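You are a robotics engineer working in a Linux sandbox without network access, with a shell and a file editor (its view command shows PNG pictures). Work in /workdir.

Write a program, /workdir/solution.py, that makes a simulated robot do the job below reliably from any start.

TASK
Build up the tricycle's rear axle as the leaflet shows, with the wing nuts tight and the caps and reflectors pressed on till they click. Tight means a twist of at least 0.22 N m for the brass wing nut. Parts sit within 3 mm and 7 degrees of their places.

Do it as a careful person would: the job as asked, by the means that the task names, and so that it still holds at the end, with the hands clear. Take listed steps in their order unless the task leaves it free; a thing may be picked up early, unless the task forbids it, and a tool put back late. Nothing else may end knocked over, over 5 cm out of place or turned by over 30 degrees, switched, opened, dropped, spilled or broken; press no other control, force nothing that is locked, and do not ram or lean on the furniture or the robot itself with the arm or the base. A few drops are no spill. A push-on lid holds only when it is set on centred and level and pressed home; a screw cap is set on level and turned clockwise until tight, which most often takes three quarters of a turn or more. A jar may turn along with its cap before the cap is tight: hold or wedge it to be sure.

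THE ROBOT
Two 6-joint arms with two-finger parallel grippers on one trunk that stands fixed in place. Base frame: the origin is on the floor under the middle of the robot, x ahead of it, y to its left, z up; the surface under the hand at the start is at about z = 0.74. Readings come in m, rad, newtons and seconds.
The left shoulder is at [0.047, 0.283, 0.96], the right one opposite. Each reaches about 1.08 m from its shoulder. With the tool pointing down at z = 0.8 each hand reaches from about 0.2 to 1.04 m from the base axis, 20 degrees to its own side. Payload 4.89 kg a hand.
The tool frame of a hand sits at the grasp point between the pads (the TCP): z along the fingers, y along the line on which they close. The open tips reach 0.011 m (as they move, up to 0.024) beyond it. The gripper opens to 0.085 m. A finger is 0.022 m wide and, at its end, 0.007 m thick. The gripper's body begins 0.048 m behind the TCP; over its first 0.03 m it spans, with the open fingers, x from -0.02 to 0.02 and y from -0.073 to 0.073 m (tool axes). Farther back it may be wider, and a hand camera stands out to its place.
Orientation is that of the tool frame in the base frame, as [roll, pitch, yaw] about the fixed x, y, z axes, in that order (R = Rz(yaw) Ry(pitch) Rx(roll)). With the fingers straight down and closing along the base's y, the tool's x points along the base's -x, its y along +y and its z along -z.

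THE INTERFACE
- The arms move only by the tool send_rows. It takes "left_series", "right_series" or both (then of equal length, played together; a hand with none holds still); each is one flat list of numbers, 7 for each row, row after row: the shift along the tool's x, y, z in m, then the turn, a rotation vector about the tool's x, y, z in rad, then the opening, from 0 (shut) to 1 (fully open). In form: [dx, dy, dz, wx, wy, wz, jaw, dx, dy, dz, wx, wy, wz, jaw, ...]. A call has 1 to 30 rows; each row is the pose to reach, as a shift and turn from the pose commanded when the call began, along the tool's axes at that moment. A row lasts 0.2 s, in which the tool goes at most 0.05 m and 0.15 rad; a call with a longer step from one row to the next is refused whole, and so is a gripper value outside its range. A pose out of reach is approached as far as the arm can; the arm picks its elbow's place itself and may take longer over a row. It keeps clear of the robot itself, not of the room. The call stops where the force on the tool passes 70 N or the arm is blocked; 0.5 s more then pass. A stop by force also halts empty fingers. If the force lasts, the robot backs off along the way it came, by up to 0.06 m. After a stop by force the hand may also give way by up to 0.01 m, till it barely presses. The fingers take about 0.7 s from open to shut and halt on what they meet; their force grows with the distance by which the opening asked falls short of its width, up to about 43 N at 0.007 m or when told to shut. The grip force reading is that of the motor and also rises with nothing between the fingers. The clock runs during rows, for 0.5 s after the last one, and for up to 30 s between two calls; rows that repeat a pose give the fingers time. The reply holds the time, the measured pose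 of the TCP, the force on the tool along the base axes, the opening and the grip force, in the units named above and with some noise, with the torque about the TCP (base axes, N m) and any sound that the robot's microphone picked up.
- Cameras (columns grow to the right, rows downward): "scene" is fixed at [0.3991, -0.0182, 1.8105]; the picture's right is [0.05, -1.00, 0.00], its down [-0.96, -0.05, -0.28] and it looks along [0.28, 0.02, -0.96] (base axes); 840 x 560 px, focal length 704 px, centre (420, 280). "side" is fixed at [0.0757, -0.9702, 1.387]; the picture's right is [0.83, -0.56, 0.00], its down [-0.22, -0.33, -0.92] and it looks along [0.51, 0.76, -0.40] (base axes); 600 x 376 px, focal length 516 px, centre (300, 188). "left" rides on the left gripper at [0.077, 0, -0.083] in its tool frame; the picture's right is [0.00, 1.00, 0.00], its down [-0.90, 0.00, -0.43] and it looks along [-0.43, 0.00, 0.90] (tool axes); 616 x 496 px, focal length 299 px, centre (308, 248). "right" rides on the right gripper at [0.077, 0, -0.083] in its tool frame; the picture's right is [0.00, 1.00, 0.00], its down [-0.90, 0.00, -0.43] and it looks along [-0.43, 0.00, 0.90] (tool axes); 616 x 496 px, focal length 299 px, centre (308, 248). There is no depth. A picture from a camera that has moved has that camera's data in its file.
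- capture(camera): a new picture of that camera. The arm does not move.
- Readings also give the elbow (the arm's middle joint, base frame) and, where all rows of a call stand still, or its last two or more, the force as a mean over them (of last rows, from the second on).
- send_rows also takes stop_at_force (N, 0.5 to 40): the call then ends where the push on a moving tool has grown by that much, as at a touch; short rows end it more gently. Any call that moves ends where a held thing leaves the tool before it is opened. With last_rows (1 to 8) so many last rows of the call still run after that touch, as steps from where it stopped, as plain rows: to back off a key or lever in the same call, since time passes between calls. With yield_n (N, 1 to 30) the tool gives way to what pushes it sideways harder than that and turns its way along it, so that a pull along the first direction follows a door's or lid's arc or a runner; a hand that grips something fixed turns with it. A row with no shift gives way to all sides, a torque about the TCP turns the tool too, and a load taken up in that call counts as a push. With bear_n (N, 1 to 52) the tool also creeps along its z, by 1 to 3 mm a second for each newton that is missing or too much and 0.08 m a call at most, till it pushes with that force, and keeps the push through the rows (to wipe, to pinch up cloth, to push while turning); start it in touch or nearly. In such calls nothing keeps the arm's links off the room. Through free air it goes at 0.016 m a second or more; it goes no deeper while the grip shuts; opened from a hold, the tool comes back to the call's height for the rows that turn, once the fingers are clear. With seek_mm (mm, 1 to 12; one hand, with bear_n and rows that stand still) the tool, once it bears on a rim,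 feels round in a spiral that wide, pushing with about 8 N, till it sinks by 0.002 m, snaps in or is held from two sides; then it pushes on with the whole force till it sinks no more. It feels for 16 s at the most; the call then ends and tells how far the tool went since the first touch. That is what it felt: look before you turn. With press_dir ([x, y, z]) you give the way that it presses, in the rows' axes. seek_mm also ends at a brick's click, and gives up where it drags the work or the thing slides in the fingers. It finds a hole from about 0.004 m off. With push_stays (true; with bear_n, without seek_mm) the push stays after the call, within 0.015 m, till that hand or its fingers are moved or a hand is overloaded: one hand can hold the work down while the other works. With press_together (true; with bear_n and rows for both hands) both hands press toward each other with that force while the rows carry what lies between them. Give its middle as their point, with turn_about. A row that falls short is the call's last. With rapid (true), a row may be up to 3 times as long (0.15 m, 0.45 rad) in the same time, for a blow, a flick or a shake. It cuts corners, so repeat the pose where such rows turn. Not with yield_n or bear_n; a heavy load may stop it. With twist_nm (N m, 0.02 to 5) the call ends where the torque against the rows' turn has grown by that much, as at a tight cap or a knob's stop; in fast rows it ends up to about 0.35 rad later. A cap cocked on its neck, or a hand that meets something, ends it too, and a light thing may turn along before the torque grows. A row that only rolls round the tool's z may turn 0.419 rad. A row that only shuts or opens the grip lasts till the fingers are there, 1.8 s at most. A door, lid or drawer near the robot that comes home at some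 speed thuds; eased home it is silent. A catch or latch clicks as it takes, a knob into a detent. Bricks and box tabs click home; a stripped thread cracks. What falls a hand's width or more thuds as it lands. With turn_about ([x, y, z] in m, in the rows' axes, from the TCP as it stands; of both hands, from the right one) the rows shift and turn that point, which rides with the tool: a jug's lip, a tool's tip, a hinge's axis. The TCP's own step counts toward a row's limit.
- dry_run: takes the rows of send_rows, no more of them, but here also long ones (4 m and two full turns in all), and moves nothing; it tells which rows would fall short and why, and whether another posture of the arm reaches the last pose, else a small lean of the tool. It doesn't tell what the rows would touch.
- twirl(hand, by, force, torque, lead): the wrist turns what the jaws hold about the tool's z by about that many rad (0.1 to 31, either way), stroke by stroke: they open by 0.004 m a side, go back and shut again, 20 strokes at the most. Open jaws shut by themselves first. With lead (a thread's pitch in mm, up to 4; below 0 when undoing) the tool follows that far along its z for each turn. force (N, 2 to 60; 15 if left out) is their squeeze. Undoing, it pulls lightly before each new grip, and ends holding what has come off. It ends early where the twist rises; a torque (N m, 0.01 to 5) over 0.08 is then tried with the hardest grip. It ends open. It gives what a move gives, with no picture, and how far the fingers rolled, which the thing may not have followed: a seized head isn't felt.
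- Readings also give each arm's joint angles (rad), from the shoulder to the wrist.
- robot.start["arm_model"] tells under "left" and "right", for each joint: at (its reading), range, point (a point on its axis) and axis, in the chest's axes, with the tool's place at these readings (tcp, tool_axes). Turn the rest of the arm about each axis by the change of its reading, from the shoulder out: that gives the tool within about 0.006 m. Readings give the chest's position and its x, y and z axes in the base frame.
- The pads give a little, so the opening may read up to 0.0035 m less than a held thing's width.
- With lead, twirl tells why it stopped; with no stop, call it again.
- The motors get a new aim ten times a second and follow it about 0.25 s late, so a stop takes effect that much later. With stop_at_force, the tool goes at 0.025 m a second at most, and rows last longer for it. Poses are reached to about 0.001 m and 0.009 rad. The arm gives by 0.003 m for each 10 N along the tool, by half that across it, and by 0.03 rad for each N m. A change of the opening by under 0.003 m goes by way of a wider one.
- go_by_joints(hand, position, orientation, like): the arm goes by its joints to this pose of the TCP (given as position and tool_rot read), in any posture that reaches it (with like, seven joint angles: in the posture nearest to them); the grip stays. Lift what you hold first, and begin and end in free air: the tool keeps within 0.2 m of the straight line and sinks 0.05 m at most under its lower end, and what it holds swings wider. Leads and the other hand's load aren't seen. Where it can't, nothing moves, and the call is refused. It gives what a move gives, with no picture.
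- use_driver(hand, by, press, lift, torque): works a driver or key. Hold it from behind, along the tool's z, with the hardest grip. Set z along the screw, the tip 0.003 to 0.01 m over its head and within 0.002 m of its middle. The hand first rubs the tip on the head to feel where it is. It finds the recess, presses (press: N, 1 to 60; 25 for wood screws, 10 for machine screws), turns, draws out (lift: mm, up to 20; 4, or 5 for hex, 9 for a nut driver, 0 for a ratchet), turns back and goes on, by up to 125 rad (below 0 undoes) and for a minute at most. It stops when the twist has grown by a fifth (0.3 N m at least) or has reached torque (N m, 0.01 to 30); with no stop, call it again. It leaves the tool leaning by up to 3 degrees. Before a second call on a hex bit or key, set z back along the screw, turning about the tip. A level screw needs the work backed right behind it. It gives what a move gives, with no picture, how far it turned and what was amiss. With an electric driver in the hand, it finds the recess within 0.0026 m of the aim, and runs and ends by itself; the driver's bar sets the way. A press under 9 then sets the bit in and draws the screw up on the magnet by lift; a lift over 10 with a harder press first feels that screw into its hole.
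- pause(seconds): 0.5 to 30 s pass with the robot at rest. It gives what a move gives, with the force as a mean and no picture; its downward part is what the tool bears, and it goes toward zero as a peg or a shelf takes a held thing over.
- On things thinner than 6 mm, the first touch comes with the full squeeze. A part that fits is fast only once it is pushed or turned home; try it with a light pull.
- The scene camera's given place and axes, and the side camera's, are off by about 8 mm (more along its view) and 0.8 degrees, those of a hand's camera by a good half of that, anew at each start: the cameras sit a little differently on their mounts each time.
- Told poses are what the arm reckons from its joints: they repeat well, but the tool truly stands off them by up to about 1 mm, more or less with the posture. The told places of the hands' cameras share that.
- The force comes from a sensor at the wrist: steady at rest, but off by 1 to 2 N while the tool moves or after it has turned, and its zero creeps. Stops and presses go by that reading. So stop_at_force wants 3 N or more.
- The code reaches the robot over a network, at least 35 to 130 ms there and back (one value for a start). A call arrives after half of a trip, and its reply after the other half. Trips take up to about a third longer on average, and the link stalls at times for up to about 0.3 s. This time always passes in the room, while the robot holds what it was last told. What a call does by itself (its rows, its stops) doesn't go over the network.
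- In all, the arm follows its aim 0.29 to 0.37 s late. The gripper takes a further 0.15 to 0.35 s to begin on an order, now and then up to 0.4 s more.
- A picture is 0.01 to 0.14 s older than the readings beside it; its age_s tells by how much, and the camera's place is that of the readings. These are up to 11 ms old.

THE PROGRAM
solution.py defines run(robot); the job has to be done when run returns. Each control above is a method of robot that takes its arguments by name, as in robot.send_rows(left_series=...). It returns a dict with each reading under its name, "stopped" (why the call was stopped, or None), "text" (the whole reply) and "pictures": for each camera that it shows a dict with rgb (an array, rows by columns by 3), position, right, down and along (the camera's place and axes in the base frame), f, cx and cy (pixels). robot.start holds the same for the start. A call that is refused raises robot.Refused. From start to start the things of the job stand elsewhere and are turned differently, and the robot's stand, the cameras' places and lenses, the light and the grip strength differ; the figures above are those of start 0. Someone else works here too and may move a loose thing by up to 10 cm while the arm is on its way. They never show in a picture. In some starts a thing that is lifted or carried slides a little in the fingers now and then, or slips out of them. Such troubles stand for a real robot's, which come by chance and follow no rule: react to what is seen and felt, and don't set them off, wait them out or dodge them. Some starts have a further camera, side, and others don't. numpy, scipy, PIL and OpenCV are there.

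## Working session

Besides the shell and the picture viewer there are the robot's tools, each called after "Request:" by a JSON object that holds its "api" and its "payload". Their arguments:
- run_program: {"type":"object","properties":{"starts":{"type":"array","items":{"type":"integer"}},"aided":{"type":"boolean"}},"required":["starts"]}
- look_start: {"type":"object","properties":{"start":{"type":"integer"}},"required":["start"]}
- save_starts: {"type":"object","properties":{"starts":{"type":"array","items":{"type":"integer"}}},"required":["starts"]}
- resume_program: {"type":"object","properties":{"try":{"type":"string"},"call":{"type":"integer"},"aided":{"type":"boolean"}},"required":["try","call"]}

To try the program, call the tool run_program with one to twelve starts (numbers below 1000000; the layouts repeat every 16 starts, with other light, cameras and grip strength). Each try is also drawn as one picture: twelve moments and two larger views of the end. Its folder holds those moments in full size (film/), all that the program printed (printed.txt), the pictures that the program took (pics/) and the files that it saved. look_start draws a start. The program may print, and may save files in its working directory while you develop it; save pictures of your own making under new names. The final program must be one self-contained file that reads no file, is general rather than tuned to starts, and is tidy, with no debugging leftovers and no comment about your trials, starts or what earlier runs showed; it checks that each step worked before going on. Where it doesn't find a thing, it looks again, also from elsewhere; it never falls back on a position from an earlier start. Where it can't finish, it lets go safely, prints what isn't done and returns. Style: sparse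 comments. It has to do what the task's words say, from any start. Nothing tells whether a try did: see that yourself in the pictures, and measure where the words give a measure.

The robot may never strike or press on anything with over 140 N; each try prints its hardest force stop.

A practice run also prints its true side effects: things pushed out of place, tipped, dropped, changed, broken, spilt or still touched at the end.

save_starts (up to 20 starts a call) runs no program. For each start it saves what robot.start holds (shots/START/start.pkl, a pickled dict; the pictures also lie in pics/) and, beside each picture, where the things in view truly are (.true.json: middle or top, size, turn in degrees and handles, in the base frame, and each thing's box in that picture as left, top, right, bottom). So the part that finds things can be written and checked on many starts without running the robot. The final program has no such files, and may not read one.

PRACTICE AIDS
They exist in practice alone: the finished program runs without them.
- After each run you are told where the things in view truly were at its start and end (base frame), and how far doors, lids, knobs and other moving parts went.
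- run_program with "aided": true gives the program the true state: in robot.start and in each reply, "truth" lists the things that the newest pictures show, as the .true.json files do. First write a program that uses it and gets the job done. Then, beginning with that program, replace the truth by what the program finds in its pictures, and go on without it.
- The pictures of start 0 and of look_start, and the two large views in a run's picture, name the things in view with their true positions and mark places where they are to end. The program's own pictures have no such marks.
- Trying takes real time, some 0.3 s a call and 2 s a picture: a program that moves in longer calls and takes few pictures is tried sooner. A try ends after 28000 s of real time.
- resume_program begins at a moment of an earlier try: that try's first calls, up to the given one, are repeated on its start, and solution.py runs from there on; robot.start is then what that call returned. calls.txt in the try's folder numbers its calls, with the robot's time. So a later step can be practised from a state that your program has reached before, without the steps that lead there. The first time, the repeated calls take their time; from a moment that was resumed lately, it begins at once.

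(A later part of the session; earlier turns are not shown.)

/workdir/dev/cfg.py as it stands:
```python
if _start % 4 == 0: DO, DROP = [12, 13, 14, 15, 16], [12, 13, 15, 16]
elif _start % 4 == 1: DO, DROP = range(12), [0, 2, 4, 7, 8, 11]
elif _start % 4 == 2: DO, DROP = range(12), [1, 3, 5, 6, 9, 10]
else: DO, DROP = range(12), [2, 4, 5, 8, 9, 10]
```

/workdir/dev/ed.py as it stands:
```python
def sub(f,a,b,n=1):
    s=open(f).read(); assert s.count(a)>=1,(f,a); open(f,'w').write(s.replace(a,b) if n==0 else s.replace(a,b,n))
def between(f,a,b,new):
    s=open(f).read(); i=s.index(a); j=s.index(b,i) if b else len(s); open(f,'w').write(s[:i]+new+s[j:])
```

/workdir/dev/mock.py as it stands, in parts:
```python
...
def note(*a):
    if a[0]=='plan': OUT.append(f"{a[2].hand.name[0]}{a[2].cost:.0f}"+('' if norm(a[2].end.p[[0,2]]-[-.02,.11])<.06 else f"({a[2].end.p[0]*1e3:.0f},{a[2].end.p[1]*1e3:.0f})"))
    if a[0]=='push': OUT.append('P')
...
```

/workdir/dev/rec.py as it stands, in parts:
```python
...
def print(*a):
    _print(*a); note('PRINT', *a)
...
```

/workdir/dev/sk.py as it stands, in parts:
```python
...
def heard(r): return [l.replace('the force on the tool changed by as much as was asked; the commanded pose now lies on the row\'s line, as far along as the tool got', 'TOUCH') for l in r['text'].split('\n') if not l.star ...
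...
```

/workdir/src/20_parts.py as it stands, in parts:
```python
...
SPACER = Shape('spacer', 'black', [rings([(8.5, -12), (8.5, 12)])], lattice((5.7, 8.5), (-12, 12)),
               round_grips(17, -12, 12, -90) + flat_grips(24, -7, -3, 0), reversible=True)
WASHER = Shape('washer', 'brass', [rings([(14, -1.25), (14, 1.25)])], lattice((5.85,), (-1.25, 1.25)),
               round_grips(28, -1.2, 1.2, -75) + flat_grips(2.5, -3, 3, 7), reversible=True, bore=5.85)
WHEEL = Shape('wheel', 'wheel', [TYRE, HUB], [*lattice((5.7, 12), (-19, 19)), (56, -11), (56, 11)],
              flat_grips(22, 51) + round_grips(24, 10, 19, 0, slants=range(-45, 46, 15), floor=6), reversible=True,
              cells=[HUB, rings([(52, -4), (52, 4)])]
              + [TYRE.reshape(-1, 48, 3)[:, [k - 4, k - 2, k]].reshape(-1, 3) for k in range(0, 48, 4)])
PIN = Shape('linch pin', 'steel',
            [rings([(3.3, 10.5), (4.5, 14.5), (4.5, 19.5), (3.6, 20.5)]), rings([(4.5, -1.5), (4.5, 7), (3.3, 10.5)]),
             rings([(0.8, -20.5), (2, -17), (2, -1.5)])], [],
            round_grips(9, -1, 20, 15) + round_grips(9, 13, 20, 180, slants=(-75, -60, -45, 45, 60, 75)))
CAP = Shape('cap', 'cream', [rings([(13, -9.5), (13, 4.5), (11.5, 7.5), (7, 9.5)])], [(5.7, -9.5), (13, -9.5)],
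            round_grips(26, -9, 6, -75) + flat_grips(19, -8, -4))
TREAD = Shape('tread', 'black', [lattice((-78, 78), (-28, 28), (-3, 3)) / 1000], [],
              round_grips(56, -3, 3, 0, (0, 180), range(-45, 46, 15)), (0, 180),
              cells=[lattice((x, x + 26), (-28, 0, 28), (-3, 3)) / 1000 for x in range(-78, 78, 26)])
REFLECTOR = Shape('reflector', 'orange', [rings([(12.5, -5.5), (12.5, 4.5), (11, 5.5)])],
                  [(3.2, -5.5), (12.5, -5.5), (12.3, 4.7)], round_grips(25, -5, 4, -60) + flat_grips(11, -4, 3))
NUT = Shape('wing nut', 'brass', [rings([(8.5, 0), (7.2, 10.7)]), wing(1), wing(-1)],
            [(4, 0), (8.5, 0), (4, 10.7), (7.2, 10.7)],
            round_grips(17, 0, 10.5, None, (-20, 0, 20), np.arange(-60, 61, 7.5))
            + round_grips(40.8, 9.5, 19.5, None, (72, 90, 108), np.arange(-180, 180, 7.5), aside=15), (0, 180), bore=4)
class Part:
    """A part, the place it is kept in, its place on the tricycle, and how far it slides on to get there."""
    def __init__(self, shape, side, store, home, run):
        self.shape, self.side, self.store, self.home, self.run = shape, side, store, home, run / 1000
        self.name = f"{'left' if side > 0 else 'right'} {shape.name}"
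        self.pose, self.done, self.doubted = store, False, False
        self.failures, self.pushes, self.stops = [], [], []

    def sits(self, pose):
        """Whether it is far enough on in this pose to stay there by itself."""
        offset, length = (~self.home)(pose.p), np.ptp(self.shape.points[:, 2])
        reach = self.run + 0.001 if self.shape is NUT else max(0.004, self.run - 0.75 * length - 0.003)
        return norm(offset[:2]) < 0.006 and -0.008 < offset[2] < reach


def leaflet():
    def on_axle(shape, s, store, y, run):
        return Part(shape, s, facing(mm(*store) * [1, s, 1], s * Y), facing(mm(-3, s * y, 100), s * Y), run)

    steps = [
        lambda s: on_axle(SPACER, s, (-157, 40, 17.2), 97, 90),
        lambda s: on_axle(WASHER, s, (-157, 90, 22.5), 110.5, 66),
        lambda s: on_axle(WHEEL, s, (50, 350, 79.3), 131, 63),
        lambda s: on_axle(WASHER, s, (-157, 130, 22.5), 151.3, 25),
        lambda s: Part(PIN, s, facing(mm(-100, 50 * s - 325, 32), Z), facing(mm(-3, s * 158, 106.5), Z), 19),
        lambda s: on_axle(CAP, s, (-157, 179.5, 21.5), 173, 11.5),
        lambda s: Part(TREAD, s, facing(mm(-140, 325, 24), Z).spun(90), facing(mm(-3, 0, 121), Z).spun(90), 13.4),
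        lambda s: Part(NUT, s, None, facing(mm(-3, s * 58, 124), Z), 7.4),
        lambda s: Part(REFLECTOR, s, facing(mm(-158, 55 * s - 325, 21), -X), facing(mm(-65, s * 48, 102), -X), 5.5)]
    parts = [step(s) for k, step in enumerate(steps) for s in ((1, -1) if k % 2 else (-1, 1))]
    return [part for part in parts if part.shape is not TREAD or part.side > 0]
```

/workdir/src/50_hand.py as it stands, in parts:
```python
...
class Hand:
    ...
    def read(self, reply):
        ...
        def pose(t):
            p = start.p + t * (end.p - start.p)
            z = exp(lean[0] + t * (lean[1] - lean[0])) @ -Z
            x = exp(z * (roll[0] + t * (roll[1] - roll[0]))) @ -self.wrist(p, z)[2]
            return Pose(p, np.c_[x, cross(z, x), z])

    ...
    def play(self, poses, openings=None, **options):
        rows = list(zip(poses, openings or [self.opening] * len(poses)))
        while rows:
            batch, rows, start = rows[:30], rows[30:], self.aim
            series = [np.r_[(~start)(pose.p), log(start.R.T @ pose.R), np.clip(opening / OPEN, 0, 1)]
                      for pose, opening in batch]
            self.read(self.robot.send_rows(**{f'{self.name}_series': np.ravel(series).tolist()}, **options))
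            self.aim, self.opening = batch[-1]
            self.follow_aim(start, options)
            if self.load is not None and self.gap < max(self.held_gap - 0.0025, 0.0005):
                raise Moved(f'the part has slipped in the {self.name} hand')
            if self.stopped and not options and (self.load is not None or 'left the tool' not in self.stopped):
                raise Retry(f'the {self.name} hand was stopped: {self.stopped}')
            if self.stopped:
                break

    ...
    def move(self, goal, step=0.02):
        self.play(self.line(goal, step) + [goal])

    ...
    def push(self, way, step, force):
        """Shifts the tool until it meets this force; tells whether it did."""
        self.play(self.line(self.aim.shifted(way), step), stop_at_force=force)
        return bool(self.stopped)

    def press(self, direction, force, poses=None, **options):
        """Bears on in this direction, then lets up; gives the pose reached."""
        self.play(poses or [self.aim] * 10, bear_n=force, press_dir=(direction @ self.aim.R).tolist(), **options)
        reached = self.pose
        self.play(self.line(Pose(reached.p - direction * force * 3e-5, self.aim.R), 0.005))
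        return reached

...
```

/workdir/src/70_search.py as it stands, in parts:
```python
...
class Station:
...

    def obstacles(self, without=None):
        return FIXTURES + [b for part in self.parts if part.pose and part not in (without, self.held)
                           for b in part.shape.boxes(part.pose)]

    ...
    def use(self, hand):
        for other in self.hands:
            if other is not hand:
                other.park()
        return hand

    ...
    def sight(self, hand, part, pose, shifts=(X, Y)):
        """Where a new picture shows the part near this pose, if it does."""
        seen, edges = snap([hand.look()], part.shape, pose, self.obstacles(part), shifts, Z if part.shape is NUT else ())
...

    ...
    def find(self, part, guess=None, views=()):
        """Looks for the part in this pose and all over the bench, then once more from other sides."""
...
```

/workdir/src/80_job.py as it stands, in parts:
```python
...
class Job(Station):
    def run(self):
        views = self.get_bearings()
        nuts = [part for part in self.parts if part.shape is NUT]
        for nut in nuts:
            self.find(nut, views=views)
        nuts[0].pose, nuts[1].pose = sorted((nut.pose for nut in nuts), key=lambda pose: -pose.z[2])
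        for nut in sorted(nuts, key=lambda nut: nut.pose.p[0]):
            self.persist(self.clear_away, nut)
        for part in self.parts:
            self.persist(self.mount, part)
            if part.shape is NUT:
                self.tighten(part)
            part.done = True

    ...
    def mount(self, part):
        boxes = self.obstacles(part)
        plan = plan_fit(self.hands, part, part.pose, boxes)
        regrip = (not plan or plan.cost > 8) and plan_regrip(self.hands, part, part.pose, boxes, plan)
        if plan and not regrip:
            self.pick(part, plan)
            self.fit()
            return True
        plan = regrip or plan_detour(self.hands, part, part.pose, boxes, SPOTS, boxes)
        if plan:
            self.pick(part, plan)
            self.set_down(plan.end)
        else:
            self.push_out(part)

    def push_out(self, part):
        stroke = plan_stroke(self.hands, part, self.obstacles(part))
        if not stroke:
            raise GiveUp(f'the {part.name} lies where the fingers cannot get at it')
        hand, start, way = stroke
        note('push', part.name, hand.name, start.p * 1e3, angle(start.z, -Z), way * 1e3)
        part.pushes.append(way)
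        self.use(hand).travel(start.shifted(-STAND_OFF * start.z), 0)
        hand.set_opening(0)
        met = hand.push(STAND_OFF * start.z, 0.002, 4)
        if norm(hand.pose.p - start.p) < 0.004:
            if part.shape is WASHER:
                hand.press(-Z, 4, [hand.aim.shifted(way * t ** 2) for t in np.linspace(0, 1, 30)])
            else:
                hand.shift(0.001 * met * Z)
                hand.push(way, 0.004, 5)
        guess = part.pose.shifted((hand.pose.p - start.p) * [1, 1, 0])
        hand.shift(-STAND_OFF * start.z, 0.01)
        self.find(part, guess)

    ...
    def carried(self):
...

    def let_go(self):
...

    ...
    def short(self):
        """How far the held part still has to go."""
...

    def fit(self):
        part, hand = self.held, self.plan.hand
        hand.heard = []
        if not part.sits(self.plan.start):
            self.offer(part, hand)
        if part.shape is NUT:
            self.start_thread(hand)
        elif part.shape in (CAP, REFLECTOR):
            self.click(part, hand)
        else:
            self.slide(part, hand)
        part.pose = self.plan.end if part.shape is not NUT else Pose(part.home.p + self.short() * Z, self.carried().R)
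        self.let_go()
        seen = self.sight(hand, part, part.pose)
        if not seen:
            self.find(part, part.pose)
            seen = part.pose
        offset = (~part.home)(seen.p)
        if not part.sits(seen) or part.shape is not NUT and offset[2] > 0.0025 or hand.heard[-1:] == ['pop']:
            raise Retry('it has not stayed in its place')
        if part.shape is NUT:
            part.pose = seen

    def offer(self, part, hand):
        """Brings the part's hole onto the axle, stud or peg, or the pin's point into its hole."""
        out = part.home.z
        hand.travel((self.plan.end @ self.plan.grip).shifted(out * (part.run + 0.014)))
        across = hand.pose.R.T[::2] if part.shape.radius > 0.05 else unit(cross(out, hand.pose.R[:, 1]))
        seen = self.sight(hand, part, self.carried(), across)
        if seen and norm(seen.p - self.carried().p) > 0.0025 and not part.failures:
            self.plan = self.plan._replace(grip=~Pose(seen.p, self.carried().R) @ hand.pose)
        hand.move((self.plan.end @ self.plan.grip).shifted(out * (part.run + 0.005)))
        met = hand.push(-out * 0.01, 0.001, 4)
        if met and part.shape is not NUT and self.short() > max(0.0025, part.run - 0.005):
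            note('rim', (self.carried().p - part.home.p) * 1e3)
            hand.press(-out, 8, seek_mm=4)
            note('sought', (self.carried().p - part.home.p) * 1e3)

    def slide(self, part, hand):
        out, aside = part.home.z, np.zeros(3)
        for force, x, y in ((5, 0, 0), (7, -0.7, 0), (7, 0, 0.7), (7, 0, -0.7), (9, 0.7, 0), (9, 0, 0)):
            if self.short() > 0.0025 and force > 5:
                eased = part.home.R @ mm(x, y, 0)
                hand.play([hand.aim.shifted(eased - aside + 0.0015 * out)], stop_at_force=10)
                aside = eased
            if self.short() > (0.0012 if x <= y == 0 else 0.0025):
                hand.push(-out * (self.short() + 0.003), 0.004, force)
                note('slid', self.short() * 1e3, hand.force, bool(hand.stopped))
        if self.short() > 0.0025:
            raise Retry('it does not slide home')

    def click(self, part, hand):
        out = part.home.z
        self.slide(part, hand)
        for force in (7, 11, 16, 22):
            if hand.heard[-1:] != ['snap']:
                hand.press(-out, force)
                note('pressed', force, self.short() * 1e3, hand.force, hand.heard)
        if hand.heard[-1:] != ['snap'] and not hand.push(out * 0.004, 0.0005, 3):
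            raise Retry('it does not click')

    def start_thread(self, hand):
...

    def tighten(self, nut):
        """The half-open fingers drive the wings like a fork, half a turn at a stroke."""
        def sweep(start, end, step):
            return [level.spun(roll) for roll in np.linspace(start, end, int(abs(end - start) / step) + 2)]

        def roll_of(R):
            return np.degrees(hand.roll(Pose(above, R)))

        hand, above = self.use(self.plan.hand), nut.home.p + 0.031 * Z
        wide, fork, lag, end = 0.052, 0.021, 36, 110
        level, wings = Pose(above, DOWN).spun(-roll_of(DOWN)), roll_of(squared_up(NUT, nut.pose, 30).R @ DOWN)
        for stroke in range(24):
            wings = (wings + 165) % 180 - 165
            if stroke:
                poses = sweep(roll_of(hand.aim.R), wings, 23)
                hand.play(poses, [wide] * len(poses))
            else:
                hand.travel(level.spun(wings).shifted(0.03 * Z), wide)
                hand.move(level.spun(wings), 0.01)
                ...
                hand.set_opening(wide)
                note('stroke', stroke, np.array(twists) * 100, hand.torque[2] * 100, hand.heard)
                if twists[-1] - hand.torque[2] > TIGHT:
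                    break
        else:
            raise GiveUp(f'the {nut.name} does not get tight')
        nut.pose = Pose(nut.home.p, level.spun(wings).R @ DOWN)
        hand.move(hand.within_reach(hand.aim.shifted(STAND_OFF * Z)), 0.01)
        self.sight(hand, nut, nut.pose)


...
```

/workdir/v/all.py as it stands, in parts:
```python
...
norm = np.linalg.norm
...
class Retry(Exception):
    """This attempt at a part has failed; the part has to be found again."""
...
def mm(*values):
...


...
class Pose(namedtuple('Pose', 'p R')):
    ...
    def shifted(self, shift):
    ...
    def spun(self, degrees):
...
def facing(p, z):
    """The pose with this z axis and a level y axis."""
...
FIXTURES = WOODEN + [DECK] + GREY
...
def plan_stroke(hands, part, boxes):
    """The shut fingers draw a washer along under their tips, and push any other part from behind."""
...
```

```bash
cd /workdir && python - <<'E'
exec(open('/workdir/dev/ed.py').read())
f='/workdir/src/80_job.py'
sub(f,"""            if part.shape is NUT:
                self.tighten(part)
            part.done = True""","""            part.done = True""")
sub(f,"""            self.fit()
            return True""","""            self.fit(part, plan.hand)
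            if part.shape is NUT:
                self.tighten(part, plan.hand)
            return True""")
sub(f,"""        stroke = plan_stroke(self.hands, part, self.obstacles(part))
""","""        nuts = [nut for nut in self.parts if nut.shape is NUT and not nut.done]
        stroke = (plan_stroke(self.hands, part, self.obstacles(part))
                  or plan_stroke(self.hands, part, self.obstacles(part, *nuts)))
""")
sub('/workdir/src/70_search.py',"""    def obstacles(self, without=None):
        return FIXTURES + [b for part in self.parts if part.pose and part not in (without, self.held)""","""    def obstacles(self, *without):
        return FIXTURES + [b for part in self.parts if part.pose and part not in (*without, self.held)""")
between(f,"    def fit(self):","    def offer(",'''    def fit(self, part, hand):
        hand.heard = []
        if not part.sits(self.plan.start):
            self.offer(part, hand)
        if part.shape is NUT:
            self.start_thread(hand)
        elif part.shape in (CAP, REFLECTOR):
            self.click(part, hand)
        else:
            self.slide(part, hand)
        part.pose = self.plan.end if part.shape is not NUT else Pose(part.home.p + self.short() * Z, self.carried().R)
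        self.let_go()
        self.confirm(part, hand, part.run + 0.001 if part.shape is NUT else 0.0025)

    def confirm(self, part, hand, proud):
        """Looks whether the part has stayed in its place, standing out of it by no more than this."""
        def in_place(pose):
            return pose and part.sits(pose) and (~part.home)(pose.p)[2] < proud

        seen = self.sight(hand, part, part.pose)
        if not in_place(seen):
            self.find(part, part.pose)
        elif part.shape is NUT:
            part.pose = seen
        if not in_place(part.pose) or hand.heard[-1:] == ['pop']:
            raise Retry('it has not stayed in its place')

''')
sub(f,"hand.press(-out, 8, seek_mm=4)","hand.press(-out, 8, seek_mm=7 if part.failures else 4)")
between(f,"    def slide(","    def click(",'''    def slide(self, part, hand):
        """Pushes the part home; where it binds, the hand eases off and tries a little to one side."""
        out, aside = part.home.z, np.zeros(3)
        for force, x, y in ((5, 0, 0), (7, -0.7, 0), (7, 0, 0.7), (7, 0, -0.7), (9, 0.7, 0), (12, 0, 0)):
            if self.short() > 0.0025 and force > 5:
                self.line_up(part, hand)
                eased = part.home.R @ mm(x, y, 0)
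                hand.play([hand.aim.shifted(eased - aside + 0.0015 * out)], stop_at_force=10)
                aside = eased
            if self.short() > (0.0012 if x <= y == 0 else 0.0025):
                hand.push(-out * (self.short() + 0.003), 0.004, force)
                note('slid', (self.carried().p - part.home.p) * 1e3, hand.force, bool(hand.stopped))
        if self.short() > 0.0025:
            raise Retry('it does not slide home')

    def line_up(self, part, hand):
        """A part that has swivelled in the fingers and gone on askew swivels back as the hand goes to the axis."""
        before, astray = hand.aim, part.home.R @ ((~part.home)(self.carried().p) * [1, 1, 0])
        if norm(astray) > 0.0018 and self.short() < part.run - 0.005 and hand.push(-astray, 0.001, 5):
            hand.move(before)

''')
sub(f,"    def tighten(self, nut):","    def tighten(self, nut, hand):")
sub(f,"""        hand, above = self.use(self.plan.hand), nut.home.p + 0.031 * Z
        wide, fork, lag, end = 0.052, 0.021, 36, 110
""","""        above, wide, fork, lag, end = nut.home.p + 0.031 * Z, 0.052, 0.021, 36, 110
""")
between(f,"        self.sight(hand, nut, nut.pose)\n",None,'''        self.confirm(nut, hand, 0.003)


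def attempt(step):
    try:
        step()
    except (GiveUp, Retry) as trouble:
        print(f'Stopped: {trouble}.')


def run(robot):
    job = Job(robot)
    attempt(job.run)
    attempt(job.put_back)
    for hand in job.hands:
        attempt(hand.park)
    undone = [part.name for part in job.parts if not part.done]
    print(f"Not done: {', '.join(undone)}." if undone else 'The rear axle is built up.')
''')
sub('/workdir/src/50_hand.py',"""            self.read(self.robot.send_rows(**{f'{self.name}_series': np.ravel(series).tolist()}, **options))
""","""            try:
                self.read(self.robot.send_rows(**{f'{self.name}_series': np.ravel(series).tolist()}, **options))
            except self.robot.Refused as refusal:
                raise Retry(f'a move of the {self.name} hand was refused: {refusal}')
""")
sub('/workdir/src/20_parts.py',"""        self.name = f"{'left' if side > 0 else 'right'} {shape.name}"
""","""        self.name = {1: 'left ', 0: '', -1: 'right '}[side] + shape.name
""")
between('/workdir/src/20_parts.py',"def leaflet():",None,'''def leaflet():
    def on_axle(shape, sides, store, y, run):
        return [Part(shape, s, facing(mm(*store) * [1, s, 1], s * Y), facing(mm(-3, s * y, 100), s * Y), run) for s in sides]

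    return [
        *on_axle(SPACER, (-1, 1), (-157, 40, 17.2), 97, 90),
        *on_axle(WASHER, (1, -1), (-157, 90, 22.5), 110.5, 66),
        *on_axle(WHEEL, (-1, 1), (50, 350, 79.3), 131, 63),
        *on_axle(WASHER, (1, -1), (-157, 130, 22.5), 151.3, 25),
        *[Part(PIN, s, facing(mm(-100, 50 * s - 325, 32), Z), facing(mm(-3, s * 158, 106.5), Z), 19) for s in (-1, 1)],
        *on_axle(CAP, (1, -1), (-157, 179.5, 21.5), 173, 11.5),
        Part(TREAD, 0, facing(mm(-140, 325, 24), Z).spun(90), facing(mm(-3, 0, 121), Z).spun(90), 13.4),
        *[Part(NUT, s, None, facing(mm(-3, s * 58, 124), Z), 7.4) for s in (1, -1)],
        *[Part(REFLECTOR, s, facing(mm(-158, 55 * s - 325, 21), -X), facing(mm(-65, s * 48, 102), -X), 5.5) for s in (-1, 1)]]
''')
sub('/workdir/src/20_parts.py',"self.shape, self.side, self.store, self.home, self.run = shape, side, store, home, run / 1000","self.shape, self.store, self.home, self.run = shape, store, home, run / 1000")
E
grep -n "part.side\|\.side" src/*.py | grep -v "self.side\|hand.side" ; cat src/30_vision.py
```

```text
src/70_search.py:67:        hand, options = max(choices, key=lambda choice: len(choice[1]) + 100 * choice[0].side * spot[1])


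# ---------------------------------------------------------------- seeing

WOOD = np.array([1.0, 0.74, 0.46], np.float32)


def ramp(value, zero, one):
    return np.clip((value - zero) / (one - zero), 0, 1)


class View:
    """A picture, with its camera's pose in the bench frame."""

    def __init__(self, picture, frame=np.zeros(4), seat=np.zeros(6), gain=1.0):
        self.raw, self.gain = picture['rgb'], gain
        axes = np.array([picture['right'], picture['down'], picture['along']]).T
        self.told = np.array(picture['position']), Rotation.from_matrix(axes).as_matrix()
        self.f = picture['f']
        self.centre = np.array([picture['cx'], picture['cy']]) - 0.5
        self.size = np.array(self.raw.shape[1::-1])
        self.no_finger = self.no_grey = self.no_brass = self.mask([])
        self.place(frame, seat)

    def place(self, frame, seat):
        """frame: the bench's x, y, z and yaw in the base frame; seat: the camera's shift and turn."""
        o, R = self.told
        back = exp(-Z * frame[3])
        self.o, self.R = back @ (o + R @ seat[:3] - frame[:3]), back @ R @ exp(seat[3:])

    def tones(self):
        return np.log(np.float32(self.raw) + 25) @ np.float32([[0.3, 1.5, 0], [0.5, -1.5, 1], [0.2, 0, -1]])

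    def hues(self):
        """Red, green over red, and blue over green."""
        r, g, b = np.moveaxis(cv2.GaussianBlur(np.float32(self.raw), (0, 0), 0.6) * self.gain, 2, 0)
        return r, (g + 3) / (r + 3), (b + 3) / (g + 3)

    def wood_gain(self):
        """Colour gains that give the bench top its usual hue."""
        top = lattice(np.arange(-0.2, 0.08, 0.01), np.arange(-0.46, 0.42, 0.01), (0,))
        rgb = np.float32(self.sample(self.raw, top))
        wood = np.median(rgb[(rgb[:, 0] > 60) & (rgb[:, 1] > 1.2 * rgb[:, 2])], 0)
        return WOOD * wood[0] / wood

    def project(self, points):
        c = (points - self.o) @ self.R
        return c[..., :2] / np.maximum(c[..., 2:], 1e-3) * self.f + self.centre

    def shows(self, uv, border=0):
        return ((uv >= border) & (uv <= self.size - 1 - border)).all(-1)

    def sample(self, image, points):
        uv = np.round(self.project(points)).astype(int)
        inside = self.shows(uv)
        uv[~inside] = 0
        values = image[uv[..., 1], uv[..., 0]]
        values[~inside] = 0
        return values

    def rays(self, uv):
        return ((uv - self.centre) / self.f) @ self.R[:, :2].T + self.R[:, 2]

    def on_level(self, uv, z):
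        ray = self.rays(uv)
        return self.o + ray * (z - self.o[2]) / min(ray[2], -1e-3)

    def mask(self, bodies, margin=0.002):
        """Zero where the picture shows one of these convex bodies."""
        mask = np.ones(self.raw.shape[:2], np.uint8)
        for points in bodies:
            depths = (points - self.o) @ self.R[:, 2]
            if depths.max() > 0.03:
                outline = cv2.convexHull(self.project(points[depths > 0.01]).round().astype(np.int32))
                cv2.fillConvexPoly(mask, outline, 0)
                cv2.polylines(mask, [outline], True, 0, int(2 * margin * self.f / depths.max()) + 1)
        return mask


def find_bench(views):
    """Rough frame of the bench, from the colours of the big parts, and how well they agree."""
    marks = [
        (lambda light, green, blue: (green < 0.5) & (blue > 0.6) & (light > 50),
         lattice((-45, -20, 15, 40), range(-77, 78, 22), (118,))),
        (lambda light, green, blue: green > 0.55,
         np.vstack([lattice((-45, -20, 15, 40), (-100, 100), (118,)),
                    lattice((-70, 58), range(-77, 78, 22), (110,))])),
        (lambda light, green, blue: (green > 0.8) & (blue > 0.8) & (light < 100),
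         np.vstack([lattice((-160, -120), (260, 300, 350, 390), (27,)),
                    lattice((20, 50, 80), (-350, 350), (146,))])),
        (lambda light, green, blue: (green < 0.6) & (blue < 0.45),
         lattice((-158,), (-388, -380, -372, -278, -270, -262), (28,)))]
    maps = [[cv2.GaussianBlur(np.float32(test(*v.hues())), (0, 0), 3) for v in views] for test, _ in marks]

    def best(xs, ys, yaws):
        origins, found = lattice(xs, ys, (0.74,)), []
        for yaw in yaws:
            score = 0
            for (_, points), images in zip(marks, maps):
                points = origins[:, None] + points / 1000 @ exp(Z * yaw).T
                seen = np.array([v.sample(image, points) for v, image in zip(views, images)])
                score += (seen.max(0) + seen.mean(0)).mean(1) / (2 * len(marks))
            found.append((np.r_[origins[score.argmax()], yaw], score.max()))
        return max(found, key=lambda f: f[1])

    (x, y, _, yaw), _ = best(np.arange(0.55, 1.1, 0.012), np.arange(-0.35, 0.45, 0.012), np.arange(-0.4, 0.41, 0.05))
    fine = np.arange(-0.015, 0.0151, 0.003)
    return best(x + fine, y + fine, yaw + 3 * fine)


def find_screws(view):
    """Centres of the small grey spots that lie on wood."""
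    grey = np.multiply(*view.hues()[1:])
    labels, _ = ndimage.label(grey > 0.78)
    spots = []
    for i, (rows, cols) in enumerate(ndimage.find_objects(labels), 1):
        corner = np.array([cols.start, rows.start]) - 5
        if not view.shows(np.array([corner, [cols.stop + 5, rows.stop + 5]])).all():
            continue
        patch = np.s_[rows.start - 5:rows.stop + 5, cols.start - 5:cols.stop + 5]
        spot = labels[patch] == i
        if not 7 <= spot.sum() <= 500:
            continue
        inner = ndimage.binary_dilation(spot, iterations=2)
        around = grey[patch][ndimage.binary_dilation(inner, iterations=2) & ~inner]
        weight = ramp(grey[patch], min(np.median(around) + 0.1, 0.75), 0.95) * inner
        if around.max() < 0.76 and around.min() > 0.3:
            spots.append(corner + ndimage.center_of_mass(weight)[::-1])
    return np.reshape(spots, (-1, 2))


def fit_screws(views, spots, frame, seat):
    """Bench frame and camera seat that put the screws on the spots; also the hits in each view."""
    def place(v):
        for view in views:
            view.place(v[:4], v[4:])

    def offsets():
        return [(k, j, uv, (view.on_level(uv, screw[2]) - screw)[:2])
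                for k, view in enumerate(views) for uv in spots[k] for j, screw in enumerate(SCREWS)]

    def misfit(v):
        place(v)
        return np.r_[np.ravel([views[k].project(SCREWS[j]) - uv for k, j, uv, _ in hits]),
                     (v[2] - 0.74) / 0.02, v[4:7] / 0.02, v[7:] / 0.04]

    v = np.r_[frame, seat]
    place(v)
    shifts = np.array([d for *_, d in offsets() if norm(d) < 0.035] + [np.zeros(2)])
    votes = np.exp(-(norm(shifts[:, None] - shifts, axis=2) / 0.007) ** 2).sum(1)
    v[:3] += exp(Z * v[3]) @ np.r_[shifts[votes.argmax()], 0]
    for radius, scale in ((0.016, 3.0), (0.006, 1.0), (0.003, 0.5)):
        place(v)
        hits = [hit for hit in offsets() if norm(hit[3]) < radius]
        v = least_squares(misfit, v, loss='soft_l1', f_scale=scale, x_scale=1e-3).x
    errors = norm(misfit(v)[:-7].reshape(-1, 2), axis=1)
    return v[:4], v[4:], np.bincount([h[0] for h, e in zip(hits, errors) if e < 1.5], minlength=len(views))
```

```bash
cd /workdir && cat > dev/build.sh <<'E'
#!/bin/bash
# build.sh dev|fault|final
cd /workdir; cat src/*.py > v/all.py; python dev/undef.py v/all.py | grep -v "undefined note"
case $1 in
dev) cat src/*.py dev/rec.py > solution.py;;
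fault) cat src/*.py dev/rec.py dev/fault.py dev/cfg.py > solution.py;;
final) grep -v '^ *note(' v/all.py > solution.py; python dev/undef.py solution.py;;
esac
python -c "import ast;ast.parse(open('solution.py').read())"; wc -l solution.py
E
chmod +x dev/build.sh; sed -i 's/^Job.tighten = .*//; s/_persist, _pick, _tighten = .*/_persist, _pick = Job.persist, Job.pick/' dev/fault.py; dev/build.sh dev; timeout 300 python dev/mock.py 2 n0 4
```

```text
unknown attrs {'capture', 'Refused', 'stop', 'send_rows', '_replace', 'x'}
unused {'__matmul__', '__call__', '__init__', '__invert__'}
1654 solution.py
 n0#0 0:20,-188/0;-204,-14/0 | r2(35,-252) r4 r4
 n0#1 2:1,-426/0;178,-261/0 | r4 r6(35,-252) r3
n0 
4 r6 r6
```

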